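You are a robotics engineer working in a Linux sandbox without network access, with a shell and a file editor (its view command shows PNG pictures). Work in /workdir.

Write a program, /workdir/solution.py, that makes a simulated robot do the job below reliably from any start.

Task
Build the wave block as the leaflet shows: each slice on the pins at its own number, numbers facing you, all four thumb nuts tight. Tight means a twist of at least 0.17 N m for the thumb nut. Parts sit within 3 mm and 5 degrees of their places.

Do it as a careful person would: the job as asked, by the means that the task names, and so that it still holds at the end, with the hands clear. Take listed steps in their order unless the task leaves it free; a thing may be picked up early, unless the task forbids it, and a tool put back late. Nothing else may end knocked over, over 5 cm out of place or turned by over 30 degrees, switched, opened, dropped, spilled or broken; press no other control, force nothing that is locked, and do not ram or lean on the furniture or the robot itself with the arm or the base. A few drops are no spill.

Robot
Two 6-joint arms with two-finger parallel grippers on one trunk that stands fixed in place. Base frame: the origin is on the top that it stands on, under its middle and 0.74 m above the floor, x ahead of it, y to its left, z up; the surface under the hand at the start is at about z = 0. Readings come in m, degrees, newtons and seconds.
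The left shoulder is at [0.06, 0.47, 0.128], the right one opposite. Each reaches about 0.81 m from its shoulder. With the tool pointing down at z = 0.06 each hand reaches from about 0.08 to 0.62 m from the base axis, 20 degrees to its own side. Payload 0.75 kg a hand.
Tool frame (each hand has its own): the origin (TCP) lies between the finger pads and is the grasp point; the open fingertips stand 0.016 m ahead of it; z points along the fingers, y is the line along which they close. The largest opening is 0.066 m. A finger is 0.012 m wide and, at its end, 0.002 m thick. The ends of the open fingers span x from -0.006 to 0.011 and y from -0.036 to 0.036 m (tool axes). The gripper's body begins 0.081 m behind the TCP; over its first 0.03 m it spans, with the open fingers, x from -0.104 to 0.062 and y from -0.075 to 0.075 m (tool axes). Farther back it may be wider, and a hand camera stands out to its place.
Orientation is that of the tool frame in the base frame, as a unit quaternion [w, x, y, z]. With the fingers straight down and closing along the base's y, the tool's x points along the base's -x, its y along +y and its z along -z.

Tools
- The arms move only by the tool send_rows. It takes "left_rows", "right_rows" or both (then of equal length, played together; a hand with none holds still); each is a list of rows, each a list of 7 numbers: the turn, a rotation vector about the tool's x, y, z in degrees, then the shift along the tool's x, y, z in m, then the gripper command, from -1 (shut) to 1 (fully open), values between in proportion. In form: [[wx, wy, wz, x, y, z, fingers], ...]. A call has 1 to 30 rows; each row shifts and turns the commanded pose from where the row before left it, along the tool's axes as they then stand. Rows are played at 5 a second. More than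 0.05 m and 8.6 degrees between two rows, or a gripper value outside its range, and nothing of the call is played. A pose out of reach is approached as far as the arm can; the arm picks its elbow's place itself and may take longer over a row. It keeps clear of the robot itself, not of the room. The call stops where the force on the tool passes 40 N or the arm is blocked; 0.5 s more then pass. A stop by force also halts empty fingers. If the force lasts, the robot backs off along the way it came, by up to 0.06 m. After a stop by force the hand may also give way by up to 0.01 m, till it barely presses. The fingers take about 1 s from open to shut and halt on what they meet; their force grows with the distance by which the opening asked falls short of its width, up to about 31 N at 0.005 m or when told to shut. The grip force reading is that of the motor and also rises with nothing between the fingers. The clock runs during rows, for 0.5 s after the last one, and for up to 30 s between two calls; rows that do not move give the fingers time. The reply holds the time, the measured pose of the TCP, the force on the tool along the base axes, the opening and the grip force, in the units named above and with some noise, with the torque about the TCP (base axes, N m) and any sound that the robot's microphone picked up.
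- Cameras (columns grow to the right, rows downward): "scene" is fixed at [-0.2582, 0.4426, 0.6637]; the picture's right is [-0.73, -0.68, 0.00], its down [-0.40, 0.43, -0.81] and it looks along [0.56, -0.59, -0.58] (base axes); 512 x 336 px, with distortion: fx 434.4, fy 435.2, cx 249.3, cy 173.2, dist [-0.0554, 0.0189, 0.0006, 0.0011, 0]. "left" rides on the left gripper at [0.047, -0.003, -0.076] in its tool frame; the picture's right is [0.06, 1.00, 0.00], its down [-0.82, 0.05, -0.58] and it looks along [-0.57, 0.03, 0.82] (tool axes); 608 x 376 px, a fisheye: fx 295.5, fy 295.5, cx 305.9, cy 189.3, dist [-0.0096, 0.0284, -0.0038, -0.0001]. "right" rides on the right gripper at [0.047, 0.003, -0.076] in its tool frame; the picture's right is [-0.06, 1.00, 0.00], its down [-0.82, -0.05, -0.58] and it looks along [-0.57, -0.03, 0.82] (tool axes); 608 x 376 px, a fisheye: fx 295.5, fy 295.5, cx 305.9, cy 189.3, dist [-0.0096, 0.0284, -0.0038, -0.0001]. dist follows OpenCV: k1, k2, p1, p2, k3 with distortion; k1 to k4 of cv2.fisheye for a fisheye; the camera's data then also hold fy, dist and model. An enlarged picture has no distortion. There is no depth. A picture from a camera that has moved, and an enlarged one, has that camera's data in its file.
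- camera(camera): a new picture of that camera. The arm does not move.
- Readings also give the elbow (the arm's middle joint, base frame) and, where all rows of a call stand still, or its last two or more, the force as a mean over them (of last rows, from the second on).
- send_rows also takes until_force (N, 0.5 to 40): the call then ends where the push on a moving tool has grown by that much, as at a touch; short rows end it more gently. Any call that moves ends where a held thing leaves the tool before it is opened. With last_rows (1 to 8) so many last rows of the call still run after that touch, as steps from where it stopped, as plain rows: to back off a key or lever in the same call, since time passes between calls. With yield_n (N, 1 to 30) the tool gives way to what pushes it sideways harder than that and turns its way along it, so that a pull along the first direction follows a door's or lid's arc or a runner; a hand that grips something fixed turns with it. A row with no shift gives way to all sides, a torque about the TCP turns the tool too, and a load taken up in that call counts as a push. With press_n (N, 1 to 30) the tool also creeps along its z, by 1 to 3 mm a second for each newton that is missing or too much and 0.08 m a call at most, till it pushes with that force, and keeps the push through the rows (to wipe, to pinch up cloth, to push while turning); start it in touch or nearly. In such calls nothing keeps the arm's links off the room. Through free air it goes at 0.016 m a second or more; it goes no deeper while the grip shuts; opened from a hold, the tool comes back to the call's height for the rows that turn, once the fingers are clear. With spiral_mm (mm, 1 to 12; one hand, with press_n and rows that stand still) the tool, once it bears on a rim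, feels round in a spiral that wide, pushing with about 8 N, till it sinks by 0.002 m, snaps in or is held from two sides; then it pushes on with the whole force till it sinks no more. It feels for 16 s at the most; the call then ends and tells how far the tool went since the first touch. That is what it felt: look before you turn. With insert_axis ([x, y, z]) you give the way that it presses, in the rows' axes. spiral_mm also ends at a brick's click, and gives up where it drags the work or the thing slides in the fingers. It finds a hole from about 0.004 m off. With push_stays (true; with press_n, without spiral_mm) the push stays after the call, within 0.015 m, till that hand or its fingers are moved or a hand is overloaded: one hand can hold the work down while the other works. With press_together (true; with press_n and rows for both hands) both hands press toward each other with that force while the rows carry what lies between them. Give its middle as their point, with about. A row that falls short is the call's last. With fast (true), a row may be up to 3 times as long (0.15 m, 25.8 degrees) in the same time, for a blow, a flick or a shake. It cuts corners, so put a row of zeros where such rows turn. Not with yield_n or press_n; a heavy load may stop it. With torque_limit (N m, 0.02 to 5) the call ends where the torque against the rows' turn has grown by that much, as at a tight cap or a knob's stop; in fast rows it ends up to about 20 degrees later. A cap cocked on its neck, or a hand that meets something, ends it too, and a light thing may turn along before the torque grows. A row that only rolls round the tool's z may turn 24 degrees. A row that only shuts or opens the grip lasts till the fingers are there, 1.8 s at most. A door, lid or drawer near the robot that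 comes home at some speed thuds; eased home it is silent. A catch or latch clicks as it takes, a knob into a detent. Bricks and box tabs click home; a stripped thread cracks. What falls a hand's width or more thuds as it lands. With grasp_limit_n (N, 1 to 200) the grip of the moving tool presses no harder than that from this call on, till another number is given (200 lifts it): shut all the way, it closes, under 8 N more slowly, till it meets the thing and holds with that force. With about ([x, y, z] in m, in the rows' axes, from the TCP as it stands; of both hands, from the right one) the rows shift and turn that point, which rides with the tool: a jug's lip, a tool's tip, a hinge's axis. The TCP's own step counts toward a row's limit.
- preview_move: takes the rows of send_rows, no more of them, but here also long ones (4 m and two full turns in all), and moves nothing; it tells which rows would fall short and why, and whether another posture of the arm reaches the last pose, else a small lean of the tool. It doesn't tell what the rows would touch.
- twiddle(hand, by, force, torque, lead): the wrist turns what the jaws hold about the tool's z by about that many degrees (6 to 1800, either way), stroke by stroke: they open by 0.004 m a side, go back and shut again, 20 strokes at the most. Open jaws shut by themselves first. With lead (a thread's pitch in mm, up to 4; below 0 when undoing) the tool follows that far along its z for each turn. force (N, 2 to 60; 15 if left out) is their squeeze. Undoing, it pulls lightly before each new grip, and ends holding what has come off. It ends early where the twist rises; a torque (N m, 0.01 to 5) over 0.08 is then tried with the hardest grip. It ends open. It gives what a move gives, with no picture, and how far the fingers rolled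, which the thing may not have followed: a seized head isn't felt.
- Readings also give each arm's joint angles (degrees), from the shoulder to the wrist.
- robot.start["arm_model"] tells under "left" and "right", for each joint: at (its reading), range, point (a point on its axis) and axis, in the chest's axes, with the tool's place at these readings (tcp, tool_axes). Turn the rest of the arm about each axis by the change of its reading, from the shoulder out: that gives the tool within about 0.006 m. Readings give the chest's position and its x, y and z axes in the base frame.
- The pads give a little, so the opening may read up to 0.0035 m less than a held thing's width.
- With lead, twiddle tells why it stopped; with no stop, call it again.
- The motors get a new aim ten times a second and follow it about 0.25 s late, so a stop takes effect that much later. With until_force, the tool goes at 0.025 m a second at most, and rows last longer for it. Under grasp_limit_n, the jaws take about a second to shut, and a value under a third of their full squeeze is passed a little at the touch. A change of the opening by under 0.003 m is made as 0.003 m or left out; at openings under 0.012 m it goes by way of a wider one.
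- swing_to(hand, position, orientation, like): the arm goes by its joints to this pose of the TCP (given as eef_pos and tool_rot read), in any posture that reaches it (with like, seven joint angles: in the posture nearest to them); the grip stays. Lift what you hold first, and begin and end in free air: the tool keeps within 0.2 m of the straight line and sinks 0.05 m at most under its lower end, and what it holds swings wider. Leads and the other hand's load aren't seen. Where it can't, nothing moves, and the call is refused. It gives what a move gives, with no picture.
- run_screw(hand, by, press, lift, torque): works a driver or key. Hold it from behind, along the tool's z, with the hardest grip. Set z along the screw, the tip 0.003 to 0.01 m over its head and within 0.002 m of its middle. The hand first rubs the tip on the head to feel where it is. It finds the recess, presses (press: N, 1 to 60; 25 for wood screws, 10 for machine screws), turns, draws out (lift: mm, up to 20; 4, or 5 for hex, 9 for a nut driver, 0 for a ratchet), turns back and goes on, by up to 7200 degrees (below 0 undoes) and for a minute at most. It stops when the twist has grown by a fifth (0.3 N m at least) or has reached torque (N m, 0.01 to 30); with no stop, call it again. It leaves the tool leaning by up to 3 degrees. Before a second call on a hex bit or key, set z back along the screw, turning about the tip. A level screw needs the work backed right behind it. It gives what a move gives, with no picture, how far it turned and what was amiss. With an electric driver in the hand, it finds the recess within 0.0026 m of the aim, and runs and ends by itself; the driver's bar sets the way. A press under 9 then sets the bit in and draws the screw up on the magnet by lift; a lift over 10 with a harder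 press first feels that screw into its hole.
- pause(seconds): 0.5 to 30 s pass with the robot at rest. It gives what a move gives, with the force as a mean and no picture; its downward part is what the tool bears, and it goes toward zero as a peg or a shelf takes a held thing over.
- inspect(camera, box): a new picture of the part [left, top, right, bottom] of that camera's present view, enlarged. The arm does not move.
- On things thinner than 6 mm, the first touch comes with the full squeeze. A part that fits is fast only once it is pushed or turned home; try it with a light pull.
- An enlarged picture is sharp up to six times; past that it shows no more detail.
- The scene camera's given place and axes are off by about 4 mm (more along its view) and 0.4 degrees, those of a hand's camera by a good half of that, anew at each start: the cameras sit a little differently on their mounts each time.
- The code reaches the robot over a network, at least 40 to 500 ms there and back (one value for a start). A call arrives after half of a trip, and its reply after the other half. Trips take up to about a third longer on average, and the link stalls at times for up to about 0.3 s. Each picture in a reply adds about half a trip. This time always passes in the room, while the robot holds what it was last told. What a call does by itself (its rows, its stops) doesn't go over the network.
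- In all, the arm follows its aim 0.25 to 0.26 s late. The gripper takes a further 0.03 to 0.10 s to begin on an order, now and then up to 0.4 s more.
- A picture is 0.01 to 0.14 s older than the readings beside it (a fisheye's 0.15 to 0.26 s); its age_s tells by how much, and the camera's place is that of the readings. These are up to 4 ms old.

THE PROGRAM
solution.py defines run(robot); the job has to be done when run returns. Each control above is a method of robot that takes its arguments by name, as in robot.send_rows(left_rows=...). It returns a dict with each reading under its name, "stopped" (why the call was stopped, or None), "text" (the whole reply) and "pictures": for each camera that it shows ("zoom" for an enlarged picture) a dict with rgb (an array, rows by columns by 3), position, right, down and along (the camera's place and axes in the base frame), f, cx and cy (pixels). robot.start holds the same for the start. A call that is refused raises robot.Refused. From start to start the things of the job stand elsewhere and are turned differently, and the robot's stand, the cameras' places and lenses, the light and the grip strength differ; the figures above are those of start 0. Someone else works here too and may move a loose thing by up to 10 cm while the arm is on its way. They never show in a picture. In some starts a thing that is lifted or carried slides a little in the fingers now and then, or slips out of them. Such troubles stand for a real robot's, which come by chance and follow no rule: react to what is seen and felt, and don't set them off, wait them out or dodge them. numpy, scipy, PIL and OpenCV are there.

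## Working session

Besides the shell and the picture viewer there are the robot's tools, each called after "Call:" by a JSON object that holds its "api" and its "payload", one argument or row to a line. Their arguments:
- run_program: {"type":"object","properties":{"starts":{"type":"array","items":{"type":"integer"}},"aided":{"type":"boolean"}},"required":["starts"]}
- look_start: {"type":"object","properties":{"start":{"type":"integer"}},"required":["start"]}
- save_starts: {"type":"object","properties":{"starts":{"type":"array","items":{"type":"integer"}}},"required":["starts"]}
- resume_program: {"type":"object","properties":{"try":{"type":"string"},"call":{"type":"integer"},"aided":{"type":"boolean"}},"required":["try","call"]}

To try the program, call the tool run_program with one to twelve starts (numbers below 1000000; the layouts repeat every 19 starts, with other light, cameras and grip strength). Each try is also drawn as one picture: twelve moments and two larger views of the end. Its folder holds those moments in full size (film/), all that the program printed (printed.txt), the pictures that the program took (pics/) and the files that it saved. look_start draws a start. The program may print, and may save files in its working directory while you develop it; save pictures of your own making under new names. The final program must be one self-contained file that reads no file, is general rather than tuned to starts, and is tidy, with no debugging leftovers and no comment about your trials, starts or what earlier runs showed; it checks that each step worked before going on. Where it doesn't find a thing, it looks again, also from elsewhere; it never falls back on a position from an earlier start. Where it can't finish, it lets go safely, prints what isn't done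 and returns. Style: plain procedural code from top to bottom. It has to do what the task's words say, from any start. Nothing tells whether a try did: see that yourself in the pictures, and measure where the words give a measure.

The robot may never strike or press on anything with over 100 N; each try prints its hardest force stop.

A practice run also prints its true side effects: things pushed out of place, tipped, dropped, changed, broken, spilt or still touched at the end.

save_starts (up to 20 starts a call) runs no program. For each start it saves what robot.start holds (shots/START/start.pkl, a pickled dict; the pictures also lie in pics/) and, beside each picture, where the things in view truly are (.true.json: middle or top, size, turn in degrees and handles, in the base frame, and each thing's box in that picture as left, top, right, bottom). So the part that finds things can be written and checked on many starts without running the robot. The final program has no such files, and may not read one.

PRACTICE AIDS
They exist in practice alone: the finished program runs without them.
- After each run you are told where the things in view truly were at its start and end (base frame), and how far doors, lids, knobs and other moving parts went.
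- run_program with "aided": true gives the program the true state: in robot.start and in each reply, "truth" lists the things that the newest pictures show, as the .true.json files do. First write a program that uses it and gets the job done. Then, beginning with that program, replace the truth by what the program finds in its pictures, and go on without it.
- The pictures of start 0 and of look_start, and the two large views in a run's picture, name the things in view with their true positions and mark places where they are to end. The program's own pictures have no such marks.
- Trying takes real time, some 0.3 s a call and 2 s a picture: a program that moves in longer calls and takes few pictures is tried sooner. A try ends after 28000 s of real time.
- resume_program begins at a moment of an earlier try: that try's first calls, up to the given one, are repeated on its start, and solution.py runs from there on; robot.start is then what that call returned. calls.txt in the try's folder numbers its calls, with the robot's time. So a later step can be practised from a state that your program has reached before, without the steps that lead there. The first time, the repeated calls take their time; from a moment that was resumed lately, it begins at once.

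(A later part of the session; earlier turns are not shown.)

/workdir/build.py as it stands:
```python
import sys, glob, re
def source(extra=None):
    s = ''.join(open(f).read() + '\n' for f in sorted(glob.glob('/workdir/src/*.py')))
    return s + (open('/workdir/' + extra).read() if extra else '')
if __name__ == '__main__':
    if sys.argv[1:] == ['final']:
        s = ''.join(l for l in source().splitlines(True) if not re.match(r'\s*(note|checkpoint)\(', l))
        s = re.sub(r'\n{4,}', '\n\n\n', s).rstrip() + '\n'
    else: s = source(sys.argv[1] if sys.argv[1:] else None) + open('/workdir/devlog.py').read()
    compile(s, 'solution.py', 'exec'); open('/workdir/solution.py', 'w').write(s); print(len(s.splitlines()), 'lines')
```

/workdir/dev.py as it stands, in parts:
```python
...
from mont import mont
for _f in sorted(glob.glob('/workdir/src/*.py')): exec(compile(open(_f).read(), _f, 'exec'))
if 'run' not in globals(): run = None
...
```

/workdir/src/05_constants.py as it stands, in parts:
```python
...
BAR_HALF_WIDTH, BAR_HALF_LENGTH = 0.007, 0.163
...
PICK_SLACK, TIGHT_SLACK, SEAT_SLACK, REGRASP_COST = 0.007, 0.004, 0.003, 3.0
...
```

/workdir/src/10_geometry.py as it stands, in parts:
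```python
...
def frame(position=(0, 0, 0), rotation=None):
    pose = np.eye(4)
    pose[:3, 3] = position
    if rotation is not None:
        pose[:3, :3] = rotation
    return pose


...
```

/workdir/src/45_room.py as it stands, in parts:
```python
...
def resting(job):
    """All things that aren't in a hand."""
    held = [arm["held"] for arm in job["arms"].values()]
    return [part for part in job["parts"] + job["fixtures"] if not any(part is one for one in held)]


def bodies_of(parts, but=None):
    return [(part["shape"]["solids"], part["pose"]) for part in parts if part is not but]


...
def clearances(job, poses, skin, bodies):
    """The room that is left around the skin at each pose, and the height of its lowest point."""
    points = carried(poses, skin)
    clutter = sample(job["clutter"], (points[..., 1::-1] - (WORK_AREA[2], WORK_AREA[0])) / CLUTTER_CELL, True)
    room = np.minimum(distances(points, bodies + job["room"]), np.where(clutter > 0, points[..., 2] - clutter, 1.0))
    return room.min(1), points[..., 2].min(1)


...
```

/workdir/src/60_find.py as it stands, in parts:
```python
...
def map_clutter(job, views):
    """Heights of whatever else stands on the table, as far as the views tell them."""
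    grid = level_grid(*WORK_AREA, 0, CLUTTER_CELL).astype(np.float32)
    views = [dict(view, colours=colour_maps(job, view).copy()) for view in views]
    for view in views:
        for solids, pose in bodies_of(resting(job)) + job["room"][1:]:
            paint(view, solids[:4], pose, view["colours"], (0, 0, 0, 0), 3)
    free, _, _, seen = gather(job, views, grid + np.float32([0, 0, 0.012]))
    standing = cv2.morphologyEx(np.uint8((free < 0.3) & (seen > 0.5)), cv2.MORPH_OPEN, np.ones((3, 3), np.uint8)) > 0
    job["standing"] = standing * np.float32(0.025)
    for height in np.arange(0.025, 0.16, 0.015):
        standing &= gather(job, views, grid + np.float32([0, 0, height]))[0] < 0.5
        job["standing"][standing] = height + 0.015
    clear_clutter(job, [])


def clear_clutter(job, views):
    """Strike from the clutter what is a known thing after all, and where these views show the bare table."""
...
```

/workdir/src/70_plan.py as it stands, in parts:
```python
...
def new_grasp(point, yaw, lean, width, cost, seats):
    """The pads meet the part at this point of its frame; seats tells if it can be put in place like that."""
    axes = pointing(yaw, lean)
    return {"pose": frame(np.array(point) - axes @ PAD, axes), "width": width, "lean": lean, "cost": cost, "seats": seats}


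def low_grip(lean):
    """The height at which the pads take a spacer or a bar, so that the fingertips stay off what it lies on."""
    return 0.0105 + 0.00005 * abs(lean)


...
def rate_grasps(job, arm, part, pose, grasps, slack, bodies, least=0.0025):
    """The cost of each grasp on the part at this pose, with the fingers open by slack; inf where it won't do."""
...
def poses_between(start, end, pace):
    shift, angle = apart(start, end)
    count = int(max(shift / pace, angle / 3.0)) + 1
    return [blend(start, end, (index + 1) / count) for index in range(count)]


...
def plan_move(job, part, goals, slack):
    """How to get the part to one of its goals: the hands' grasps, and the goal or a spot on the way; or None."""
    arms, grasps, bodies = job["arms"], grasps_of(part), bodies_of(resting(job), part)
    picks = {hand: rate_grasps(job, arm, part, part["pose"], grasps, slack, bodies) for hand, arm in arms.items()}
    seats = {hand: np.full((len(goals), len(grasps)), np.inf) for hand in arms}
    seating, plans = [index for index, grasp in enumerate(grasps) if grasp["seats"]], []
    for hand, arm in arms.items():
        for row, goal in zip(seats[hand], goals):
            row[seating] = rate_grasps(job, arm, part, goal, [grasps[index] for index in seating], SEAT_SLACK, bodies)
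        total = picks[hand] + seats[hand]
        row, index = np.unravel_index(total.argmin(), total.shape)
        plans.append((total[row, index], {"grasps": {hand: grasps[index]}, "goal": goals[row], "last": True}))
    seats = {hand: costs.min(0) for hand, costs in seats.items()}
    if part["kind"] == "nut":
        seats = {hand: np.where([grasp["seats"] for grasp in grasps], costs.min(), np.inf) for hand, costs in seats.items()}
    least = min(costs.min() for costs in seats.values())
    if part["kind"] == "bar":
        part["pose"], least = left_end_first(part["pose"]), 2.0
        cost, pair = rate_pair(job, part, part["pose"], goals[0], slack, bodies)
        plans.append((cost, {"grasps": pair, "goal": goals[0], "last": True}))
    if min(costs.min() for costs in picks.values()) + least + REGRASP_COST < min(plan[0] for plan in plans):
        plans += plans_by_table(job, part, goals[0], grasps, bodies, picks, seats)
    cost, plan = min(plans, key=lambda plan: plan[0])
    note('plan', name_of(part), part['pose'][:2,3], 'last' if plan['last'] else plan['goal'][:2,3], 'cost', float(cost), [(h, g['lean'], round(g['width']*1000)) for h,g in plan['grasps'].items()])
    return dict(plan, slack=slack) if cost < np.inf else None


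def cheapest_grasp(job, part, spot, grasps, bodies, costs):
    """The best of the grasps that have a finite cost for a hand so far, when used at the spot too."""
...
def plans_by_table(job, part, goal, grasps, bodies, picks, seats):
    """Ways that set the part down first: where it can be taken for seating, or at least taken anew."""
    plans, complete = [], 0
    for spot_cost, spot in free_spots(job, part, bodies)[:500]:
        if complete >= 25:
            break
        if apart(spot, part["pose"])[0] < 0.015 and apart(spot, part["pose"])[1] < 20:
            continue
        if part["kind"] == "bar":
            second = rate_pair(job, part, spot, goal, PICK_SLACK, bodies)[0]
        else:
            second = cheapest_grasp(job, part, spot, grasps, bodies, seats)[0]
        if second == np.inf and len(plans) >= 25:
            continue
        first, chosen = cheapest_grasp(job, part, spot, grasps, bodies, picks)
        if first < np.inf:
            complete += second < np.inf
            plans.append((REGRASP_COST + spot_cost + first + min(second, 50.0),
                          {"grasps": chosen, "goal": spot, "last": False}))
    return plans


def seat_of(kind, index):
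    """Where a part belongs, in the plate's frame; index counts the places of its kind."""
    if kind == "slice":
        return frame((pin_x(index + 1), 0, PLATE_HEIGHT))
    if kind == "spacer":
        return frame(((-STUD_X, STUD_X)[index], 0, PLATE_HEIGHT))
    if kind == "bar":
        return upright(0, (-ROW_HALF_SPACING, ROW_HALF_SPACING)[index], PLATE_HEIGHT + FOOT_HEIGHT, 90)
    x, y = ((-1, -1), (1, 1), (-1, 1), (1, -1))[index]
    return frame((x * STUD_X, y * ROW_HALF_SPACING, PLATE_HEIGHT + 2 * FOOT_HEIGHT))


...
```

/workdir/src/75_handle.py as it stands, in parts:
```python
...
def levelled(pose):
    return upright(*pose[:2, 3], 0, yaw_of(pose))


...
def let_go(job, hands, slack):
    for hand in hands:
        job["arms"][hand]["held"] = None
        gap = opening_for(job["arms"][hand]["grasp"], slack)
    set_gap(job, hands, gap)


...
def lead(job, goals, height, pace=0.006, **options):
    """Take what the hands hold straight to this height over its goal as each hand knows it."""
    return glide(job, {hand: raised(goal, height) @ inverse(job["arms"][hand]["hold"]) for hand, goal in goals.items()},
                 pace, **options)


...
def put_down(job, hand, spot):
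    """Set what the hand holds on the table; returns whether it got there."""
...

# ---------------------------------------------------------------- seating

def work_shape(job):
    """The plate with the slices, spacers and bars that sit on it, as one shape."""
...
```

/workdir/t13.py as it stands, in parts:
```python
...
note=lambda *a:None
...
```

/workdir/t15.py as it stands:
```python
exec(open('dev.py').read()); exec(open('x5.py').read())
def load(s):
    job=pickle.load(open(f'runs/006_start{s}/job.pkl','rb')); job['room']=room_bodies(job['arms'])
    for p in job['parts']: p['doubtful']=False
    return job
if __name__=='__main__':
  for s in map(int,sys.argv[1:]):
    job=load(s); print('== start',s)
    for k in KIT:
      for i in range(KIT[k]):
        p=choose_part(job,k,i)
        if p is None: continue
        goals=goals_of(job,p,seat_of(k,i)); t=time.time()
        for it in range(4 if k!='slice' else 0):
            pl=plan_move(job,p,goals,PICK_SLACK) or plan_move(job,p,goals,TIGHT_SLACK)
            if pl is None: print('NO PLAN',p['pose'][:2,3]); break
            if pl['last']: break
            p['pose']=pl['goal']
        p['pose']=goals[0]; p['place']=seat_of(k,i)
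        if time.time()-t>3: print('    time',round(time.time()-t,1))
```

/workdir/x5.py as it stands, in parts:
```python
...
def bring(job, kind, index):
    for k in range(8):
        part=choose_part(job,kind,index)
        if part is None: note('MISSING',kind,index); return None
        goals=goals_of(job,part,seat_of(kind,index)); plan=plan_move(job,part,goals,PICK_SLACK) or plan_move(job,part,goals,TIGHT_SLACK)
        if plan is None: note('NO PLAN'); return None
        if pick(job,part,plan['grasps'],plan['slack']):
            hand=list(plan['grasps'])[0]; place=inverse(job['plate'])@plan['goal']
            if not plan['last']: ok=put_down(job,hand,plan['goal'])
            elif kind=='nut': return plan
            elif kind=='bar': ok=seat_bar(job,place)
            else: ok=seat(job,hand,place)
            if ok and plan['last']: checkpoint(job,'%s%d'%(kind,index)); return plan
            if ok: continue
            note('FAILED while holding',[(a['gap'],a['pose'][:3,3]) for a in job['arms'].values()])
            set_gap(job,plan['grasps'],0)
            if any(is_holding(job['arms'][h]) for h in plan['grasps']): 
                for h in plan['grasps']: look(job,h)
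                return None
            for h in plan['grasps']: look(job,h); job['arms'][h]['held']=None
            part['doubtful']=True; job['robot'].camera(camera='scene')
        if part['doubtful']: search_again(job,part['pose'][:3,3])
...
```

View /workdir/v/c.png

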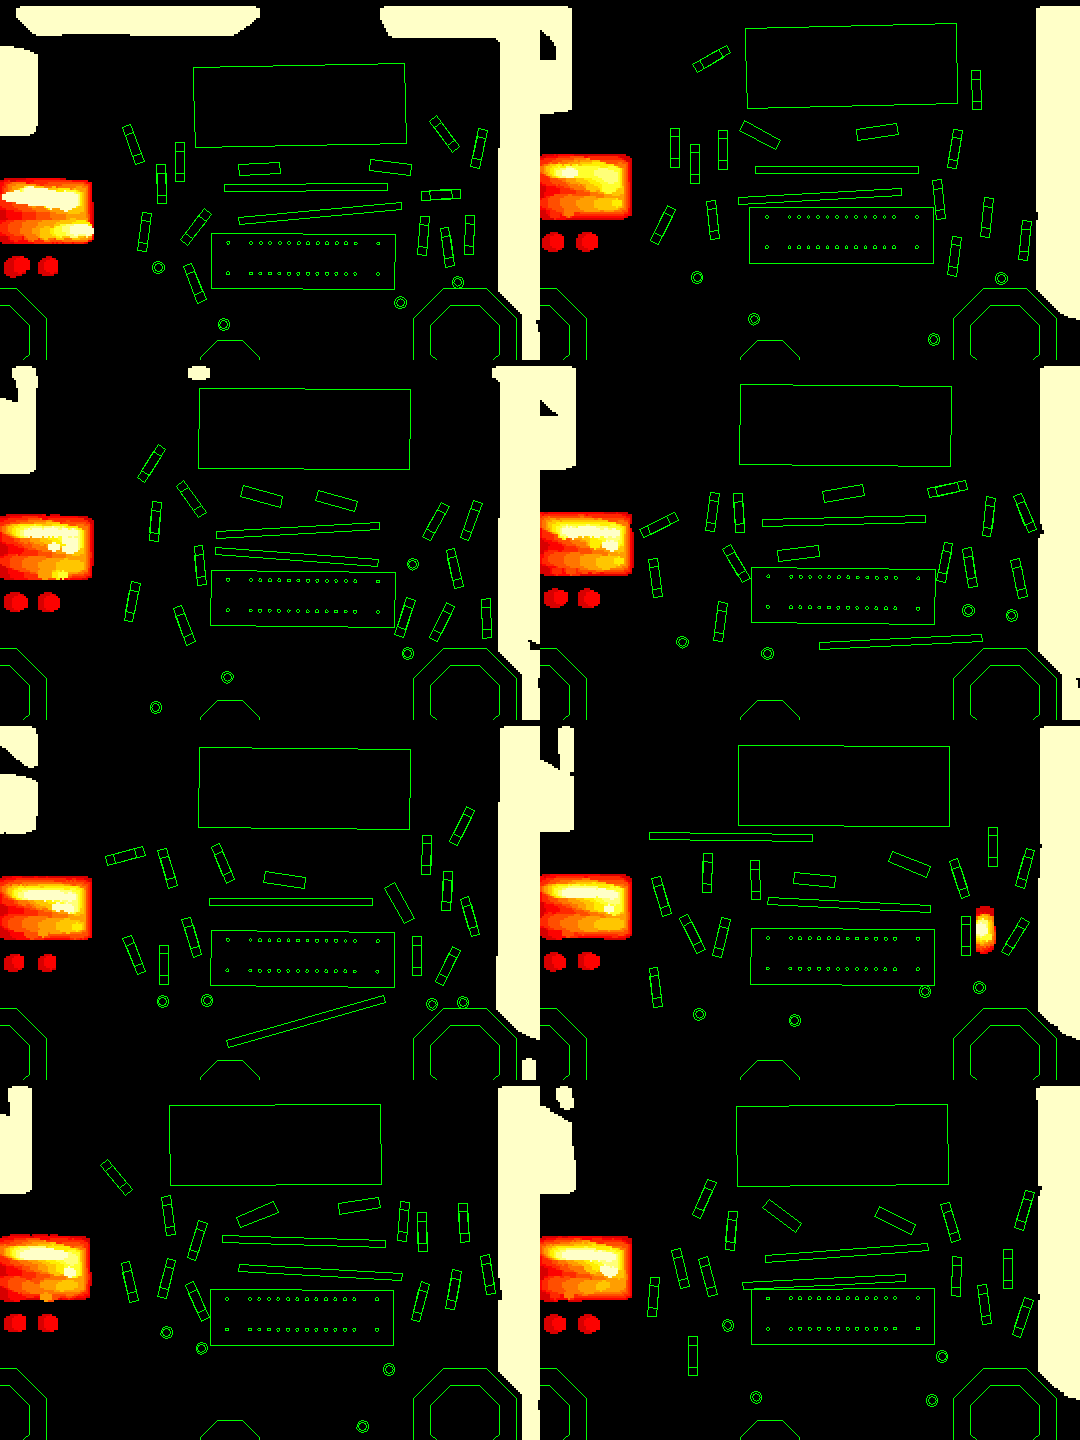

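```bash
cd /workdir; python3 - <<'EOF'
def sub(f,a,b,n=1):
    s=open('/workdir/src/'+f).read(); assert a in s,(f,a); open('/workdir/src/'+f,'w').write(s.replace(a,b,n))
sub('60_find.py','''    clear_clutter(job, [])
''','''    # What no view sees past, at any height, all the way to the map's side, is the floor beside the table.
    _, patches = cv2.connectedComponents(np.uint8(job["standing"] > 0))
    for patch in set(patches[:, [0, -1]].ravel()) - {0}:
        if standing[patches == patch].mean() > 0.8:
            job["standing"][(patches == patch) & (grid[..., 0] < 0.62)] = 0
    clear_clutter(job, [])
''')
sub('70_plan.py','''def seat_of(''','''def plan_slide(job, part, slack):
    """A grasp anywhere on a bar that lies too close to things, and a freer pose to slide it to; or None."""
    bodies, pose = bodies_of(resting(job), part), part["pose"]
    grasps = [new_grasp((0, y, low_grip(lean)), yaw, lean, 2 * BAR_HALF_WIDTH, abs(lean) / 25 + abs(y) * 5, False)
              for yaw in (90, 270) for lean in (0, -12, 12, -25, 25) for y in np.linspace(-0.156, 0.156, 13)]
    picks = {hand: rate_grasps(job, arm, part, pose, grasps, slack, bodies) for hand, arm in job["arms"].items()}
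    outline = part["shape"]["skin"][part["shape"]["skin"][:, 2] > 0.008]
    plans = [(np.inf, None)]
    for across in (-0.03, -0.015, 0.015, 0.03):
        for along in (0.0, -0.04, 0.04):
            way = poses_between(pose, pose @ frame((across, along, 0)), 0.005)
            room = clearances(job, [pose] + way, outline, bodies)[0]
            if room.min() > min(room[0], 0.004) - 0.001 and room[-1] > room[0] + 0.004:
                cost, chosen = cheapest_grasp(job, part, way[-1], grasps, bodies, picks)
                plans.append((cost + 300 * (0.02 - room[-1]) + 10 * abs(along),
                              {"grasps": chosen, "goal": way[-1], "way": "slide", "slack": slack}))
    cost, plan = min(plans, key=lambda plan: plan[0])
    note('slide', cost, plan and ((plan['goal']-pose)[:2,3], [(h, g['lean'], g['pose'][1,3]) for h,g in plan['grasps'].items()]))
    return plan if cost < np.inf else None


def seat_of(''')
s=open('src/70_plan.py').read().replace('"last": True','"way": "seat"').replace('"last": False','"way": "table"').replace("if plan['last']","if plan['way']=='seat'"); open('src/70_plan.py','w').write(s)
sub('75_handle.py','''

# ---------------------------------------------------------------- seating''','''

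def slide(job, hand, spot):
    """Slide what the hand holds over the table to a spot; returns whether it got there."""
    part = job["arms"][hand]["held"]
    stop = lead(job, {hand: spot}, 0.0, 0.005, free=False)
    let_go(job, [hand], TIGHT_SLACK)
    part["pose"] = levelled(part["pose"])
    return not stop


# ---------------------------------------------------------------- seating''')
s=open('x5.py').read()
s=s.replace("plan_move(job,part,goals,TIGHT_SLACK)","plan_move(job,part,goals,TIGHT_SLACK) or (plan_slide(job,part,TIGHT_SLACK) if kind=='bar' else None)")
s=s.replace("if not plan['last']: ok=put_down(job,hand,plan['goal'])","if plan['way']=='table': ok=put_down(job,hand,plan['goal'])\n            elif plan['way']=='slide': ok=slide(job,hand,plan['goal'])").replace("plan['last']","plan['way']=='seat'")
open('x5.py','w').write(s)
s=open('t15.py').read().replace("plan_move(job,p,goals,TIGHT_SLACK)","plan_move(job,p,goals,TIGHT_SLACK) or (plan_slide(job,p,TIGHT_SLACK) if k=='bar' else None)").replace("pl['last']","pl['way']=='seat'"); open('t15.py','w').write(s)
EOF
python3 t13.py 0 1 3 5 > o1.txt & python3 t13.py 8 13 17 18 > o2.txt; wait;  python3 t15.py 0 1 3 17 > o1.txt & python3 t15.py 8 18 5 13 >o2.txt; wait; cat o1.txt o2.txt | grep -v "spacer\|nut.*last cost [0-9]" | cut -c5-130
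```

```text
tart 0
plan a bar [ 0.31 -0.18] last cost 8.86 [('left', -12, 14), ('right', 0, 14)]
time 6.1
plan a bar [ 0.36 -0.15] last cost 5.52 [('left', 0, 14), ('right', 0, 14)]
plan a nut [0.09 0.01] [0.12 0.1 ] cost 9.25 [('left', 40, 24)]
plan a nut [ 0.18 -0.46] [ 0.32 -0.04] cost 9.37 [('right', 25, 24)]
tart 1
plan a bar [ 0.35 -0.1 ] last cost 11.56 [('left', 0, 14), ('right', -25, 14)]
time 3.2
plan a bar [ 0.4  -0.13] last cost 5.98 [('left', -12, 14), ('right', 0, 14)]
plan a nut [0.1  0.03] [0.14 0.04] cost 7.39 [('left', 25, 24)]
plan a nut [ 0.18 -0.46] [0.16 0.02] cost 6.55 [('right', 25, 24)]
tart 3
plan a bar [ 0.35 -0.13] [ 0.16 -0.02] cost 11.02 [('right', 0, 14)]
plan a bar [ 0.16 -0.02] last cost 5.12 [('left', 0, 14), ('right', 0, 14)]
time 6.5
plan a bar [ 0.4  -0.14] last cost 6.02 [('left', -12, 14), ('right', 0, 14)]
plan a nut [0.11 0.01] [0.14 0.06] cost 8.94 [('left', 40, 24)]
tart 17
plan a bar [ 0.35 -0.18] last cost 7.41 [('left', -12, 14), ('right', 0, 14)]
time 5.4
plan a bar [ 0.42 -0.15] last cost 6.16 [('left', -12, 14), ('right', 0, 14)]
time 4.7
tart 8
plan a bar [ 0.14 -0.15] [ 0.14 -0.08] cost 9.38 [('right', 0, 14)]
plan a bar [ 0.14 -0.08] last cost 5.56 [('left', -12, 14), ('right', 0, 14)]
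time 8.5
plan a bar [ 0.38 -0.12] last cost 5.37 [('left', 0, 14), ('right', 0, 14)]
time 3.5
plan a nut [ 0.18 -0.47] [0.12 0.08] cost 10.03 [('right', 25, 24)]
plan a nut [ 0.17 -0.4 ] [ 0.14 -0.04] cost 6.85 [('right', 25, 24)]
tart 18
plan a bar [ 0.34 -0.11] last cost inf [('left', 0, 14)]
plan a bar [ 0.34 -0.11] last cost inf [('left', 0, 14)]Traceback (most recent call last):
  File "/workdir/t15.py", line 15, in <module>
    pl=plan_move(job,p,goals,PICK_SLACK) or plan_move(job,p,goals,TIGHT_SLACK) or (plan_slide(job,p,TIGHT_SLACK) if k=='bar' else None)
                                                                                   ~~~~~~~~~~^^^^^^^^^^^^^^^^^^^
  File "/workdir/src/70_plan.py", line 208, in plan_slide
    note('slide', cost, plan and ((plan['goal']-pose)[:2,3], [(h, g['lean'], g['pose'][1,3]) for h,g in plan['grasps'].items()]))
    ~~~~^^^^^^^^^^^^^^^^^^^^^^^^^^^^^^^^^^^^^^^^^^^^^^^^^^^^^^^^^^^^^^^^^^^^^^^^^^^^^^^^^^^^^^^^^^^^^^^^^^^^^^^^^^^^^^^^^^^^^^^^^
  File "<string>", line 6, in note
  File "<string>", line 6, in <genexpr>
ValueError: setting an array element with a sequence. The requested array has an inhomogeneous shape after 1 dimensions. The detected shape was (2,) + inhomogeneous part.
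```

```bash
cd /workdir; sed -i "s/    note('slide', cost, plan and .*/    note('slide', cost, plan and [(plan['goal']-pose)[:2,3], [(h, g['lean'], g['pose'][1,3]) for h,g in plan['grasps'].items()]])/" src/70_plan.py; sed -i "s/    full = .*/    full = True/" x5.py; python3 t15.py 18 | grep -v "spacer\|nut" ; python3 build.py x5.py; python3 -m pyflakes solution.py 2>/dev/null | head
```

```text
== start 18
[0] plan a bar [ 0.34 -0.11] last cost inf [('left', 0, 14)]
[0] plan a bar [ 0.34 -0.11] last cost inf [('left', 0, 14)]
[0] slide 7.49 [array([ 0.02, -0.04]), [('right', 12, np.float64(-0.16142938309201452))]]
[0] plan a bar [ 0.35 -0.15] last cost 8.29 [('left', 0, 14), ('right', 0, 14)]
    time 3.7
[0] plan a bar [ 0.39 -0.15] last cost 5.90 [('left', -12, 14), ('right', 0, 14)]
1952 lines
```

Call:
{"api": "run_program", "payload": {
  "starts": [0,2,4,5,6,9,11,18]
}}

```text
start 0: the program ran to its end; ended at 757 s after 480 calls; force stops 0; side effects: none; picture: runs/010_start0/film.png
truly, at the start (base frame, m): contour slice middle [0.249, -0.432, 0.036], turned -83.0 degrees; contour slice middle [0.174, 0.072, 0.039], turned -68.0 degrees; contour slice middle [0.448, -0.496, 0.039], turned -101.0 degrees; contour slice middle [0.372, 0.139, 0.038], turned -89.0 degrees; contour slice middle [0.355, -0.42, 0.035], turned -177.0 degrees; contour slice middle [0.287, 0.071, 0.031], turned 53.0 degrees; contour slice middle [0.451, 0.197, 0.028], turned 111.0 degrees; contour slice middle [0.476, -0.426, 0.029], turned -53.0 degrees; contour slice middle [0.277, 0.174, 0.033], turned -96.0 degrees; contour slice middle [0.275, -0.478, 0.038], turned -93.0 degrees; contour slice middle [0.417, 0.103, 0.043], turned -89.0 degrees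; contour slice middle [0.272, -0.385, 0.046], turned -93.0 degrees; spacer block middle [0.403, -0.056, 0.008], turned -176.0 degrees; clamp bar middle [0.315, -0.178, 0.008], turned -84.0 degrees; spacer block middle [0.409, -0.319, 0.008], turned -6.0 degrees; clamp bar middle [0.366, -0.149, 0.008], turned -89.0 degrees
truly, at the end (base frame, m): contour slice middle [0.225, -0.04, 0.05], turned -90.0 degrees; contour slice middle [0.225, -0.059, 0.053], turned -90.0 degrees; contour slice middle [0.225, -0.079, 0.053], turned -90.0 degrees; contour slice middle [0.225, -0.097, 0.052], turned -90.0 degrees; contour slice middle [0.225, -0.116, 0.049], turned -90.0 degrees; contour slice middle [0.225, -0.135, 0.045], turned -90.0 degrees; contour slice middle [0.225, -0.154, 0.042], turned -90.0 degrees; contour slice middle [0.225, -0.173, 0.043], turned -90.0 degrees; contour slice middle [0.225, -0.192, 0.047], turned -90.0 degrees; contour slice middle [0.225, -0.211, 0.052], turned -90.0 degrees; contour slice middle [0.225, -0.23, 0.057], turned -90.0 degrees; contour slice middle [0.225, -0.249, 0.06], turned -90.0 degrees; spacer block middle [0.224, 0.006, 0.022], turned 90.0 degrees; clamp bar middle [0.194, -0.146, 0.037], turned -90.0 degrees; spacer block middle [0.224, -0.295, 0.022], turned 90.0 degrees; clamp bar middle [0.255, -0.145, 0.037], turned -90.0 degrees
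calls 480 real 1241 cpu 61

start 2: the program ran to its end; ended at 132 s after 86 calls; force stops 0; side effects: wave slice is still touched; wave slice does not stay where it was left; picture: runs/010_start2/film.png
truly, at the start (base frame, m): contour slice middle [0.327, -0.443, 0.036], turned -124.0 degrees; contour slice middle [0.262, 0.236, 0.039], turned -89.0 degrees; contour slice middle [0.466, -0.471, 0.039], turned -95.0 degrees; contour slice middle [0.507, 0.151, 0.038], turned -104.0 degrees; contour slice middle [0.446, -0.35, 0.035], turned -87.0 degrees; contour slice middle [0.227, 0.096, 0.031], turned -108.0 degrees; contour slice middle [0.381, 0.259, 0.028], turned -88.0 degrees; contour slice middle [0.429, -0.428, 0.029], turned -99.0 degrees; contour slice middle [0.254, 0.165, 0.033], turned -120.0 degrees; contour slice middle [0.25, -0.368, 0.038], turned -85.0 degrees; contour slice middle [0.464, 0.104, 0.043], turned -84.0 degrees; contour slice middle [0.35, -0.348, 0.046], turned -104.0 degrees; spacer block middle [0.471, 0.001, 0.008], turned 3.0 degrees; clamp bar middle [0.368, -0.129, 0.008], turned -89.0 degrees; spacer block middle [0.474, -0.258, 0.008], turned 0.0 degrees; clamp bar middle [0.415, -0.133, 0.008], turned -85.0 degrees
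truly, at the end (base frame, m): contour slice middle [0.275, -0.046, 0.051], turned -90.0 degrees; contour slice middle [0.272, -0.068, 0.124], turned -90.0 degrees; contour slice middle [0.466, -0.471, 0.039], turned -95.0 degrees; contour slice middle [0.507, 0.151, 0.038], turned -104.0 degrees; contour slice middle [0.446, -0.35, 0.035], turned -87.0 degrees; contour slice middle [0.227, 0.096, 0.031], turned -108.0 degrees; contour slice middle [0.381, 0.259, 0.028], turned -88.0 degrees; contour slice middle [0.429, -0.428, 0.029], turned -99.0 degrees; contour slice middle [0.254, 0.165, 0.033], turned -120.0 degrees; contour slice middle [0.25, -0.368, 0.038], turned -85.0 degrees; contour slice middle [0.464, 0.104, 0.043], turned -84.0 degrees; contour slice middle [0.35, -0.348, 0.046], turned -104.0 degrees; spacer block middle [0.471, 0.001, 0.008], turned 3.0 degrees; clamp bar middle [0.368, -0.129, 0.008], turned -89.0 degrees; spacer block middle [0.474, -0.258, 0.008], turned 0.0 degrees; clamp bar middle [0.415, -0.133, 0.008], turned -85.0 degrees
calls 86 real 250 cpu 18

start 4: the program ran to its end; ended at 827 s after 418 calls; force stops 0; side effects: wave bar is still touched; picture: runs/010_start4/film.png
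truly, at the start (base frame, m): contour slice middle [0.293, -0.4, 0.036], turned -74.0 degrees; contour slice middle [0.349, 0.225, 0.039], turned -106.0 degrees; contour slice middle [0.507, -0.481, 0.039], turned -96.0 degrees; contour slice middle [0.445, 0.139, 0.038], turned -109.0 degrees; contour slice middle [0.49, -0.362, 0.035], turned -2.0 degrees; contour slice middle [0.323, 0.135, 0.031], turned -67.0 degrees; contour slice middle [0.54, 0.177, 0.028], turned -154.0 degrees; contour slice middle [0.382, -0.495, 0.029], turned -98.0 degrees; contour slice middle [0.22, 0.066, 0.033], turned -59.0 degrees; contour slice middle [0.248, -0.506, 0.038], turned -75.0 degrees; contour slice middle [0.447, 0.047, 0.043], turned -87.0 degrees; contour slice middle [0.4, -0.377, 0.046], turned -114.0 degrees; spacer block middle [0.472, -0.137, 0.008], turned -10.0 degrees; clamp bar middle [0.374, -0.169, 0.008], turned -87.0 degrees; spacer block middle [0.477, -0.252, 0.008], turned 0.0 degrees; clamp bar middle [0.427, -0.156, 0.008], turned -91.0 degrees
truly, at the end (base frame, m): contour slice middle [0.275, -0.04, 0.05], turned -90.0 degrees; contour slice middle [0.275, -0.059, 0.053], turned -90.0 degrees; contour slice middle [0.275, -0.078, 0.053], turned -90.0 degrees; contour slice middle [0.275, -0.097, 0.052], turned -90.0 degrees; contour slice middle [0.275, -0.116, 0.049], turned -90.0 degrees; contour slice middle [0.275, -0.135, 0.045], turned -90.0 degrees; contour slice middle [0.275, -0.154, 0.042], turned -90.0 degrees; contour slice middle [0.275, -0.173, 0.043], turned -90.0 degrees; contour slice middle [0.275, -0.192, 0.047], turned -90.0 degrees; contour slice middle [0.275, -0.211, 0.052], turned -90.0 degrees; contour slice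 middle [0.275, -0.23, 0.057], turned -90.0 degrees; contour slice middle [0.275, -0.249, 0.06], turned -90.0 degrees; spacer block middle [0.274, 0.005, 0.022], turned 90.0 degrees; clamp bar middle [0.245, -0.145, 0.037], turned -90.0 degrees; spacer block middle [0.275, -0.295, 0.022], turned 90.0 degrees; clamp bar middle [0.461, -0.075, 0.008], turned -91.0 degrees
calls 418 real 1275 cpu 54

start 5: the program ran to its end; ended at 135 s after 86 calls; force stops 0; side effects: wave slice is still touched; picture: runs/010_start5/film.png
truly, at the start (base frame, m): contour slice middle [0.328, -0.398, 0.036], turned -80.0 degrees; contour slice middle [0.3, 0.232, 0.039], turned -82.0 degrees; contour slice middle [0.438, -0.506, 0.039], turned -67.0 degrees; contour slice middle [0.433, 0.119, 0.038], turned -98.0 degrees; contour slice middle [0.483, -0.352, 0.035], turned -167.0 degrees; contour slice middle [0.33, 0.071, 0.031], turned 121.0 degrees; contour slice middle [0.405, 0.226, 0.028], turned -153.0 degrees; contour slice middle [0.43, -0.435, 0.029], turned -96.0 degrees; contour slice middle [0.214, 0.1, 0.033], turned -95.0 degrees; contour slice middle [0.307, -0.497, 0.038], turned -79.0 degrees; contour slice middle [0.431, 0.067, 0.043], turned -85.0 degrees; contour slice middle [0.338, -0.348, 0.046], turned -101.0 degrees; spacer block middle [0.352, -0.056, 0.008], turned -172.0 degrees; clamp bar middle [0.177, -0.26, 0.008], turned -87.0 degrees; spacer block middle [0.472, -0.143, 0.008], turned -169.0 degrees; clamp bar middle [0.418, -0.145, 0.008], turned -88.0 degrees
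truly, at the end (base frame, m): contour slice middle [0.275, -0.04, 0.05], turned -90.0 degrees; contour slice middle [0.268, -0.047, 0.15], turned -90.0 degrees; contour slice middle [0.438, -0.506, 0.039], turned -67.0 degrees; contour slice middle [0.433, 0.119, 0.038], turned -98.0 degrees; contour slice middle [0.483, -0.352, 0.035], turned -167.0 degrees; contour slice middle [0.33, 0.071, 0.031], turned 121.0 degrees; contour slice middle [0.405, 0.226, 0.028], turned -153.0 degrees; contour slice middle [0.43, -0.435, 0.029], turned -96.0 degrees; contour slice middle [0.214, 0.1, 0.033], turned -95.0 degrees; contour slice middle [0.307, -0.497, 0.038], turned -79.0 degrees; contour slice middle [0.431, 0.067, 0.043], turned -85.0 degrees; contour slice middle [0.338, -0.348, 0.046], turned -101.0 degrees; spacer block middle [0.352, -0.056, 0.008], turned -172.0 degrees; clamp bar middle [0.177, -0.26, 0.008], turned -87.0 degrees; spacer block middle [0.472, -0.143, 0.008], turned -169.0 degrees; clamp bar middle [0.418, -0.145, 0.008], turned -88.0 degrees
               ~~~~~~^^^^^^^^^^^^^^^^^^^^^^^^^^^^^^^^^^^^^^^^^^^^^^^^^
  File "solution.py", line 683, in settle
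    if attempt == tries or glide(job, goals, still=1):
                           ~~~~~^^^^^^^^^^^^^^^^^^^^^
  File "solution.py", line 673, in glide
    return play(job, paths, **options)
  File "solution.py", line 625, in play
    stop = take_reply(job, job["robot"].send_rows(**batch, **options), paths)
  File "solution.py", line 605, in take_reply
    take_readings(job, reply)
    ~~~~~~~~~~~~~^^^^^^^^^^^^
  File "solution.py", line 565, in take_readings
    arm["pose"] = tool_at(arm, arm["joints"])
                  ~~~~~~~^^^^^^^^^^^^^^^^^^^^
  File "solution.py", line 548, in tool_at
    return arm_points(arm, joints + arm["offsets"])[2] @ arm["tweak"]
                           ~~~~~~~^~~~~~~~~~~~~~~~
TypeError: unsupported operand type(s) for +: 'NoneType' and 'float'

calls 86 real 247 cpu 22

start 6: the program ran to its end; ended at 467 s after 275 calls; force stops 0; side effects: none; picture: runs/010_start6/film.png
truly, at the start (base frame, m): contour slice middle [0.284, -0.419, 0.036], turned -56.0 degrees; contour slice middle [0.383, 0.23, 0.039], turned -60.0 degrees; contour slice middle [0.436, -0.506, 0.039], turned -78.0 degrees; contour slice middle [0.436, 0.161, 0.038], turned -115.0 degrees; contour slice middle [0.443, -0.341, 0.035], turned -75.0 degrees; contour slice middle [0.253, 0.062, 0.031], turned 111.0 degrees; contour slice middle [0.488, 0.288, 0.028], turned 136.0 degrees; contour slice middle [0.428, -0.421, 0.029], turned -104.0 degrees; contour slice middle [0.252, 0.124, 0.033], turned -107.0 degrees; contour slice middle [0.332, -0.473, 0.038], turned -92.0 degrees; contour slice middle [0.504, 0.097, 0.043], turned -84.0 degrees; contour slice middle [0.297, -0.352, 0.046], turned -79.0 degrees; spacer block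 middle [0.459, -0.076, 0.008], turned -26.0 degrees; clamp bar middle [0.359, -0.153, 0.008], turned -89.0 degrees; spacer block middle [0.472, -0.196, 0.008], turned 10.0 degrees; clamp bar middle [0.403, -0.108, 0.008], turned -89.0 degrees
truly, at the end (base frame, m): contour slice middle [0.275, -0.04, 0.05], turned -90.0 degrees; contour slice middle [0.275, -0.06, 0.053], turned -90.0 degrees; contour slice middle [0.275, -0.078, 0.053], turned -90.0 degrees; contour slice middle [0.275, -0.098, 0.052], turned -90.0 degrees; contour slice middle [0.275, -0.116, 0.049], turned -90.0 degrees; contour slice middle [0.275, -0.135, 0.045], turned -90.0 degrees; contour slice middle [0.158, -0.02, 0.028], turned -90.0 degrees; contour slice middle [0.428, -0.421, 0.029], turned -104.0 degrees; contour slice middle [0.252, 0.124, 0.033], turned -107.0 degrees; contour slice middle [0.332, -0.473, 0.038], turned -92.0 degrees; contour slice middle [0.504, 0.097, 0.043], turned -84.0 degrees; contour slice middle [0.297, -0.352, 0.046], turned -79.0 degrees; spacer block middle [0.459, -0.076, 0.008], turned -26.0 degrees; clamp bar middle [0.359, -0.153, 0.008], turned -89.0 degrees; spacer block middle [0.472, -0.196, 0.008], turned 10.0 degrees; clamp bar middle [0.403, -0.108, 0.008], turned -89.0 degrees
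calls 275 real 749 cpu 44

start 9: the program ran to its end; ended at 135 s after 89 calls; force stops 0; side effects: wave slice is still touched; picture: runs/010_start9/film.png
truly, at the start (base frame, m): contour slice middle [0.277, -0.45, 0.036], turned -91.0 degrees; contour slice middle [0.242, 0.239, 0.039], turned -109.0 degrees; contour slice middle [0.487, -0.503, 0.039], turned -82.0 degrees; contour slice middle [0.48, 0.127, 0.038], turned -80.0 degrees; contour slice middle [0.429, -0.381, 0.035], turned -92.0 degrees; contour slice middle [0.388, 0.049, 0.031], turned -2.0 degrees; contour slice middle [0.471, 0.243, 0.028], turned -39.0 degrees; contour slice middle [0.584, -0.432, 0.029], turned 81.0 degrees; contour slice middle [0.231, 0.093, 0.033], turned -104.0 degrees; contour slice middle [0.435, -0.428, 0.038], turned -101.0 degrees; contour slice middle [0.466, 0.068, 0.043], turned -107.0 degrees; contour slice middle [0.31, -0.384, 0.046], turned -95.0 degrees; spacer block middle [0.475, -0.073, 0.008], turned -7.0 degrees; clamp bar middle [0.346, -0.184, 0.008], turned -85.0 degrees; spacer block middle [0.451, -0.262, 0.008], turned 170.0 degrees; clamp bar middle [0.407, -0.186, 0.008], turned -89.0 degrees
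truly, at the end (base frame, m): contour slice middle [0.275, -0.046, 0.051], turned -90.0 degrees; contour slice middle [0.273, -0.064, 0.124], turned -90.0 degrees; contour slice middle [0.487, -0.503, 0.039], turned -82.0 degrees; contour slice middle [0.48, 0.127, 0.038], turned -80.0 degrees; contour slice middle [0.429, -0.381, 0.035], turned -92.0 degrees; contour slice middle [0.388, 0.049, 0.031], turned -2.0 degrees; contour slice middle [0.471, 0.243, 0.028], turned -39.0 degrees; contour slice middle [0.584, -0.432, 0.029], turned 81.0 degrees; contour slice middle [0.231, 0.093, 0.033], turned -104.0 degrees; contour slice middle [0.435, -0.428, 0.038], turned -101.0 degrees; contour slice middle [0.466, 0.068, 0.043], turned -107.0 degrees; contour slice middle [0.31, -0.384, 0.046], turned -95.0 degrees; spacer block middle [0.475, -0.073, 0.008], turned -7.0 degrees; clamp bar middle [0.346, -0.184, 0.008], turned -85.0 degrees; spacer block middle [0.451, -0.262, 0.008], turned 170.0 degrees; clamp bar middle [0.407, -0.186, 0.008], turned -89.0 degrees
calls 89 real 257 cpu 21

start 11: the program ran to its end; ended at 559 s after 321 calls; force stops 0; side effects: none; picture: runs/010_start11/film.png
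truly, at the start (base frame, m): contour slice middle [0.296, -0.504, 0.036], turned -111.0 degrees; contour slice middle [0.364, 0.167, 0.039], turned -102.0 degrees; contour slice middle [0.525, -0.531, 0.039], turned -73.0 degrees; contour slice middle [0.455, 0.079, 0.038], turned -102.0 degrees; contour slice middle [0.439, -0.413, 0.035], turned 106.0 degrees; contour slice middle [0.262, 0.021, 0.031], turned -96.0 degrees; contour slice middle [0.503, 0.173, 0.028], turned -147.0 degrees; contour slice middle [0.431, -0.467, 0.029], turned -92.0 degrees; contour slice middle [0.329, 0.082, 0.033], turned -101.0 degrees; contour slice middle [0.415, -0.558, 0.038], turned -86.0 degrees; contour slice middle [0.459, 0.023, 0.043], turned -84.0 degrees; contour slice middle [0.335, -0.416, 0.046], turned -90.0 degrees; spacer block middle [0.463, -0.101, 0.008], turned -3.0 degrees; clamp bar middle [0.347, -0.227, 0.008], turned -95.0 degrees; spacer block middle [0.464, -0.277, 0.008], turned 0.0 degrees; clamp bar middle [0.408, -0.18, 0.008], turned 97.0 degrees
truly, at the end (base frame, m): contour slice middle [0.275, -0.09, 0.05], turned -90.0 degrees; contour slice middle [0.275, -0.109, 0.053], turned -90.0 degrees; contour slice middle [0.275, -0.128, 0.053], turned -90.0 degrees; contour slice middle [0.275, -0.147, 0.052], turned -90.0 degrees; contour slice middle [0.275, -0.166, 0.049], turned -90.0 degrees; contour slice middle [0.275, -0.185, 0.045], turned -90.0 degrees; contour slice middle [0.275, -0.204, 0.042], turned -90.0 degrees; contour slice middle [0.275, -0.223, 0.043], turned -90.0 degrees; contour slice middle [0.275, -0.242, 0.047], turned -90.0 degrees; contour slice middle [0.275, -0.261, 0.052], turned -90.0 degrees; contour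 slice middle [0.275, -0.28, 0.057], turned -90.0 degrees; contour slice middle [0.335, -0.416, 0.046], turned -90.0 degrees; spacer block middle [0.463, -0.101, 0.008], turned -3.0 degrees; clamp bar middle [0.347, -0.227, 0.008], turned -95.0 degrees; spacer block middle [0.464, -0.277, 0.008], turned 0.0 degrees; clamp bar middle [0.408, -0.18, 0.008], turned 97.0 degrees
calls 321 real 845 cpu 52

start 18: the program ran to its end; ended at 127 s after 83 calls; force stops 0; side effects: wave slice is still touched; picture: runs/010_start18/film.png
truly, at the start (base frame, m): contour slice middle [0.292, -0.428, 0.036], turned -83.0 degrees; contour slice middle [0.31, 0.234, 0.039], turned -94.0 degrees; contour slice middle [0.479, -0.509, 0.039], turned -107.0 degrees; contour slice middle [0.504, 0.133, 0.038], turned -114.0 degrees; contour slice middle [0.456, -0.362, 0.035], turned 107.0 degrees; contour slice middle [0.35, 0.126, 0.031], turned -75.0 degrees; contour slice middle [0.367, 0.181, 0.028], turned -77.0 degrees; contour slice middle [0.362, -0.477, 0.029], turned -91.0 degrees; contour slice middle [0.191, 0.156, 0.033], turned -90.0 degrees; contour slice middle [0.267, -0.505, 0.038], turned -109.0 degrees; contour slice middle [0.441, 0.078, 0.043], turned -95.0 degrees; contour slice middle [0.349, -0.372, 0.046], turned -92.0 degrees; spacer block middle [0.471, -0.025, 0.008], turned 142.0 degrees; clamp bar middle [0.338, -0.108, 0.008], turned -88.0 degrees; spacer block middle [0.46, -0.251, 0.008], turned 153.0 degrees; clamp bar middle [0.395, -0.153, 0.008], turned -86.0 degrees
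truly, at the end (base frame, m): contour slice middle [0.275, -0.04, 0.05], turned -90.0 degrees; contour slice middle [0.31, 0.234, 0.039], turned -94.0 degrees; contour slice middle [0.479, -0.509, 0.039], turned -107.0 degrees; contour slice middle [0.504, 0.133, 0.038], turned -114.0 degrees; contour slice middle [0.456, -0.362, 0.035], turned 107.0 degrees; contour slice middle [0.35, 0.126, 0.031], turned -75.0 degrees; contour slice middle [0.367, 0.181, 0.028], turned -77.0 degrees; contour slice middle [0.362, -0.477, 0.029], turned -91.0 degrees; contour slice middle [0.191, 0.156, 0.033], turned -90.0 degrees; contour slice middle [0.267, -0.505, 0.038], turned -109.0 degrees; contour slice middle [0.441, 0.078, 0.043], turned -95.0 degrees; contour slice middle [0.349, -0.372, 0.046], turned -92.0 degrees; spacer block middle [0.471, -0.025, 0.008], turned 142.0 degrees; clamp bar middle [0.338, -0.108, 0.008], turned -88.0 degrees; spacer block middle [0.46, -0.251, 0.008], turned 153.0 degrees; clamp bar middle [0.395, -0.153, 0.008], turned -86.0 degrees
calls 83 real 242 cpu 23
```

```bash
cd /workdir; awk '/checkpoint slice11/{f=1} f' runs/010_start0/notes.txt | grep -v "settle\|refit" | cut -c1-420
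```

```text
[367] checkpoint slice11
[367] plan a spacer [ 0.4  -0.06] last cost 9.64 [('left', 32, 22)]
[374] gripped a spacer [21.0] 21.80
[377]   hold [-0.17 -0.14  1.63  1.78 -0.02 -0.27] 0.85 60
[377]   plate [ 0.66  0.18  0.63 -0.17  0.19  0.06] 0.70 448
[378]   off [-0.05  0.87 45.59  0.22 -0.3  -0.03]
[379]   off [-0.12 -0.09 39.37  0.09 -0.36  0.2 ]
[380]   enter [-0.2   0.27 34.17 -0.16  0.21 -0.23] [-6.2  9.1  0.2]
[381]   down [ 0.18 -0.02  2.43 -0.24 -0.01 -0.34] [ 3.8 -3.3 10.4]
[384]   plate [ 0.96 -0.23  1.44  0.    0.21 -0.1 ] 0.68 461
[384]   seated [ 0.04  0.03  0.75  0.43  0.07 -0.17] 0.84 84
[384] checkpoint spacer0
[384] plan a spacer [ 0.41 -0.32] last cost 6.48 [('right', 25, 22)]
[392] gripped a spacer [21.0] 21.80
[397]   hold [-0.04 -0.06 -0.74  0.35  0.04 -0.16] 0.79 51
[397]   plate [-0.56 -0.88 -1.49 -0.02 -0.38 -0.03] 0.58 487
[398]   off [-0.7   0.63 45.08  0.18  0.13 -0.  ]
[399]   off [-0.4  -0.08 40.99  0.18  0.1  -0.11]
[400]   enter [ 0.47 -0.55 33.41  0.29  0.02  0.02] [1.5 1.2 3.5]
[401]   down [-0.21 -0.78 -0.01  0.4   0.25 -0.05] [ 4.1 -1.  13. ]
[404]   plate [-0.25 -0.51  2.65  0.08 -0.47 -0.01] 0.51 521
[404]   seated [ 0.21 -0.58 -0.6   0.36  0.03  0.21] 0.82 84
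[404] checkpoint spacer1
[404] plan a bar [ 0.31 -0.18] last cost 8.47 [('left', -12, 14), ('right', 0, 14)]
[417] gripped a bar [13.8, 13.8] 14.00
[418] checkpoint bar
[419]   hold [ 0.46  2.29  6.59 -1.21 -0.01  0.11] 0.64 120
[419]   plate [ 0.44  0.32  0.2  -0.21  0.15 -0.04] 0.60 467
[420]   hold [ 0.51  0.39 -1.24 -0.24  0.02 -0.15] 0.77 76
[420]   plate [ 0.31 -1.54 -1.03 -0.22 -0.22 -0.1 ] 0.56 395
[421]   off [ 0.4   1.35 31.1 ] [ 0.86 -0.57 31.19] [-2.9  8.8 -2.1] [-2.1  0.1  2. ]
[422]   off [ 0.65  1.32 26.3 ] [ 0.27 -0.68 26.11] [2.2 2.5 2.3] [ 2.  -4.5  3. ]
[423]   enter [ 0.55  0.74 22.05] [ 0.05 -1.4  21.21] [-0.1  5.8 18.2] [-3.7 -9.1 26.5]
[424] stopped: stopped in row 3 (left hand): it sank and bears again, or is held from two sides; the commanded pose is now the measured one
[424]   spiral 675.80 tool went since the first touch: [0.0004, 0.0025, -0.0231] chest position: 
[425]   down [0.49 2.2  7.  ] [ 0.85  0.41 -1.26] [-2.4 20.6 -2.2] [-1.6 -3.9  3.6]
[427]   hold [ 0.34 -0.13  2.63 -3.24 -0.01  0.29] 0.45 120
[427]   plate [ 0.4   0.26  0.01 -0.32  0.21  0.07] 0.57 514
[428]   hold [-0.34 -0.69  4.99  0.98 -0.03  0.17] 0.70 72
[428]   plate [ 0.49 -0.45 -0.98  0.12 -0.31 -0.35] 0.55 310
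[429]   off [ 1.31 -0.23 42.73] [ 0.44 -2.74 31.99] [-1.4 14.   0. ] [ 0.6 -9.2  1.9]
[430]   off [ 0.78  0.02 34.04] [ 0.43 -2.24 25.93] [0.6 6.5 3.8] [-0.7 -7.3  1.8]
[431]   enter [ 0.67  1.18 21.94] [ 1.13  0.03 22.6 ] [ 1.3  7.5 13.1] [ -4.  -15.2  22.8]
[432] stopped: stopped in row 3 (left hand): it sank and bears again, or is held from two sides; the commanded pose is now the measured one
[432]   spiral 692.60 tool went since the first touch: [-0.0001, 0.001, -0.023] chest position: [
[433]   down [-0.06  1.91 -1.29] [ 1.13  1.16 -0.54] [-3.4 19.8 -0.9] [-1.1 -3.1  4. ]
[437]   plate [ 0.96  0.51 -0.4  -0.21 -0.06 -0.11] 0.63 770
[437]   seated [-0.16 -0.36  1.1   0.56 -0.22  0.42] 0.74 113
[438]   plate [ 0.07 -0.29 -1.46  0.18  0.18 -0.19] 0.52 629
[438]   seated [-0.28 -0.13 -0.71  0.15  0.27  0.35] 0.69 115
[438] checkpoint bar0
[438] plan a bar [ 0.36 -0.15] last cost 5.50 [('left', 0, 14), ('right', 0, 14)]
[451] gripped a bar [13.8, 13.8] 14.00
[452] checkpoint bar
[453]   hold [ 0.2  -0.66  5.11 -0.15  0.14  0.1 ] 0.84 70
[453]   plate [ 0.35  0.79  0.53 -0.03  0.31  0.09] 0.67 390
[454]   hold [-0.18  1.32  0.17  0.32 -0.07  0.19] 0.78 74
[454]   plate [-0.05 -0.39 -0.56  0.36  0.04 -0.05] 0.57 395
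[455]   off [-0.98 -1.31 30.77] [ 0.06  1.52 31.89] [  5.3 -15.   -0.5] [ 3.2  7.9 -0.1]
[456]   off [-0.43 -1.24 27.41] [-0.25  1.21 26.99] [-0.2 -5.2  2.2] [-1.6  6.7  1.6]
[457]   enter [-0.38 -1.12 18.04] [-0.26  1.38 17.6 ] [ 1.3 -6.8  1.4] [0.9 4.5 3.2]
[458]   down [-0.81 -0.83 -0.74] [-0.08  1.82 -2.26] [ 2.2 -8.3 13.1] [0.  3.1 6.2]
[462]   plate [ 0.45  0.25  0.52 -0.03  0.06 -0.01] 0.62 516
[462]   seated [ 0.24 -0.57  1.36 -0.27 -0.35  0.32] 0.68 111
[463]   plate [-0.49 -1.4  -0.9  -0.19  0.07  0.41] 0.54 522
[463]   seated [ 0.3  -1.68  1.95 -0.46 -1.45 -0.07] 0.60 101
[463] checkpoint bar1
[463] plan a nut [0.09 0.01] [0.12 0.1 ] cost 9.25 [('left', 40, 24)]
[466] no route left [0.12 0.03 0.06] [0.1  0.02 0.02]
[466] plan a nut [0.09 0.01] [0.12 0.1 ] cost 9.25 [('left', 40, 24)]
[468] no route left [0.12 0.03 0.05] [0.1  0.02 0.02]
[468] plan a nut [0.09 0.01] [0.12 0.1 ] cost 9.25 [('left', 40, 24)]
[470] no route left [0.12 0.03 0.05] [0.1  0.02 0.02]
[470] plan a nut [0.09 0.01] [0.12 0.1 ] cost 9.25 [('left', 40, 24)]
[472] no route left [0.12 0.02 0.05] [0.1  0.02 0.02]
[472] plan a nut [0.09 0.01] [0.12 0.1 ] cost 9.25 [('left', 40, 24)]
[474] no route left [0.12 0.03 0.05] [0.1  0.02 0.02]
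[474] plan a nut [0.09 0.01] [0.12 0.1 ] cost 9.25 [('left', 40, 24)]
[476] no route left [0.12 0.03 0.05] [0.1  0.02 0.02]
[476] plan a nut [0.09 0.01] [0.12 0.1 ] cost 9.25 [('left', 40, 24)]
[478] no route left [0.12 0.03 0.05] [0.1  0.02 0.02]
[478] plan a nut [0.09 0.01] [0.12 0.1 ] cost 9.25 [('left', 40, 24)]
[480] no route left [0.12 0.03 0.05] [0.1  0.02 0.02]
```

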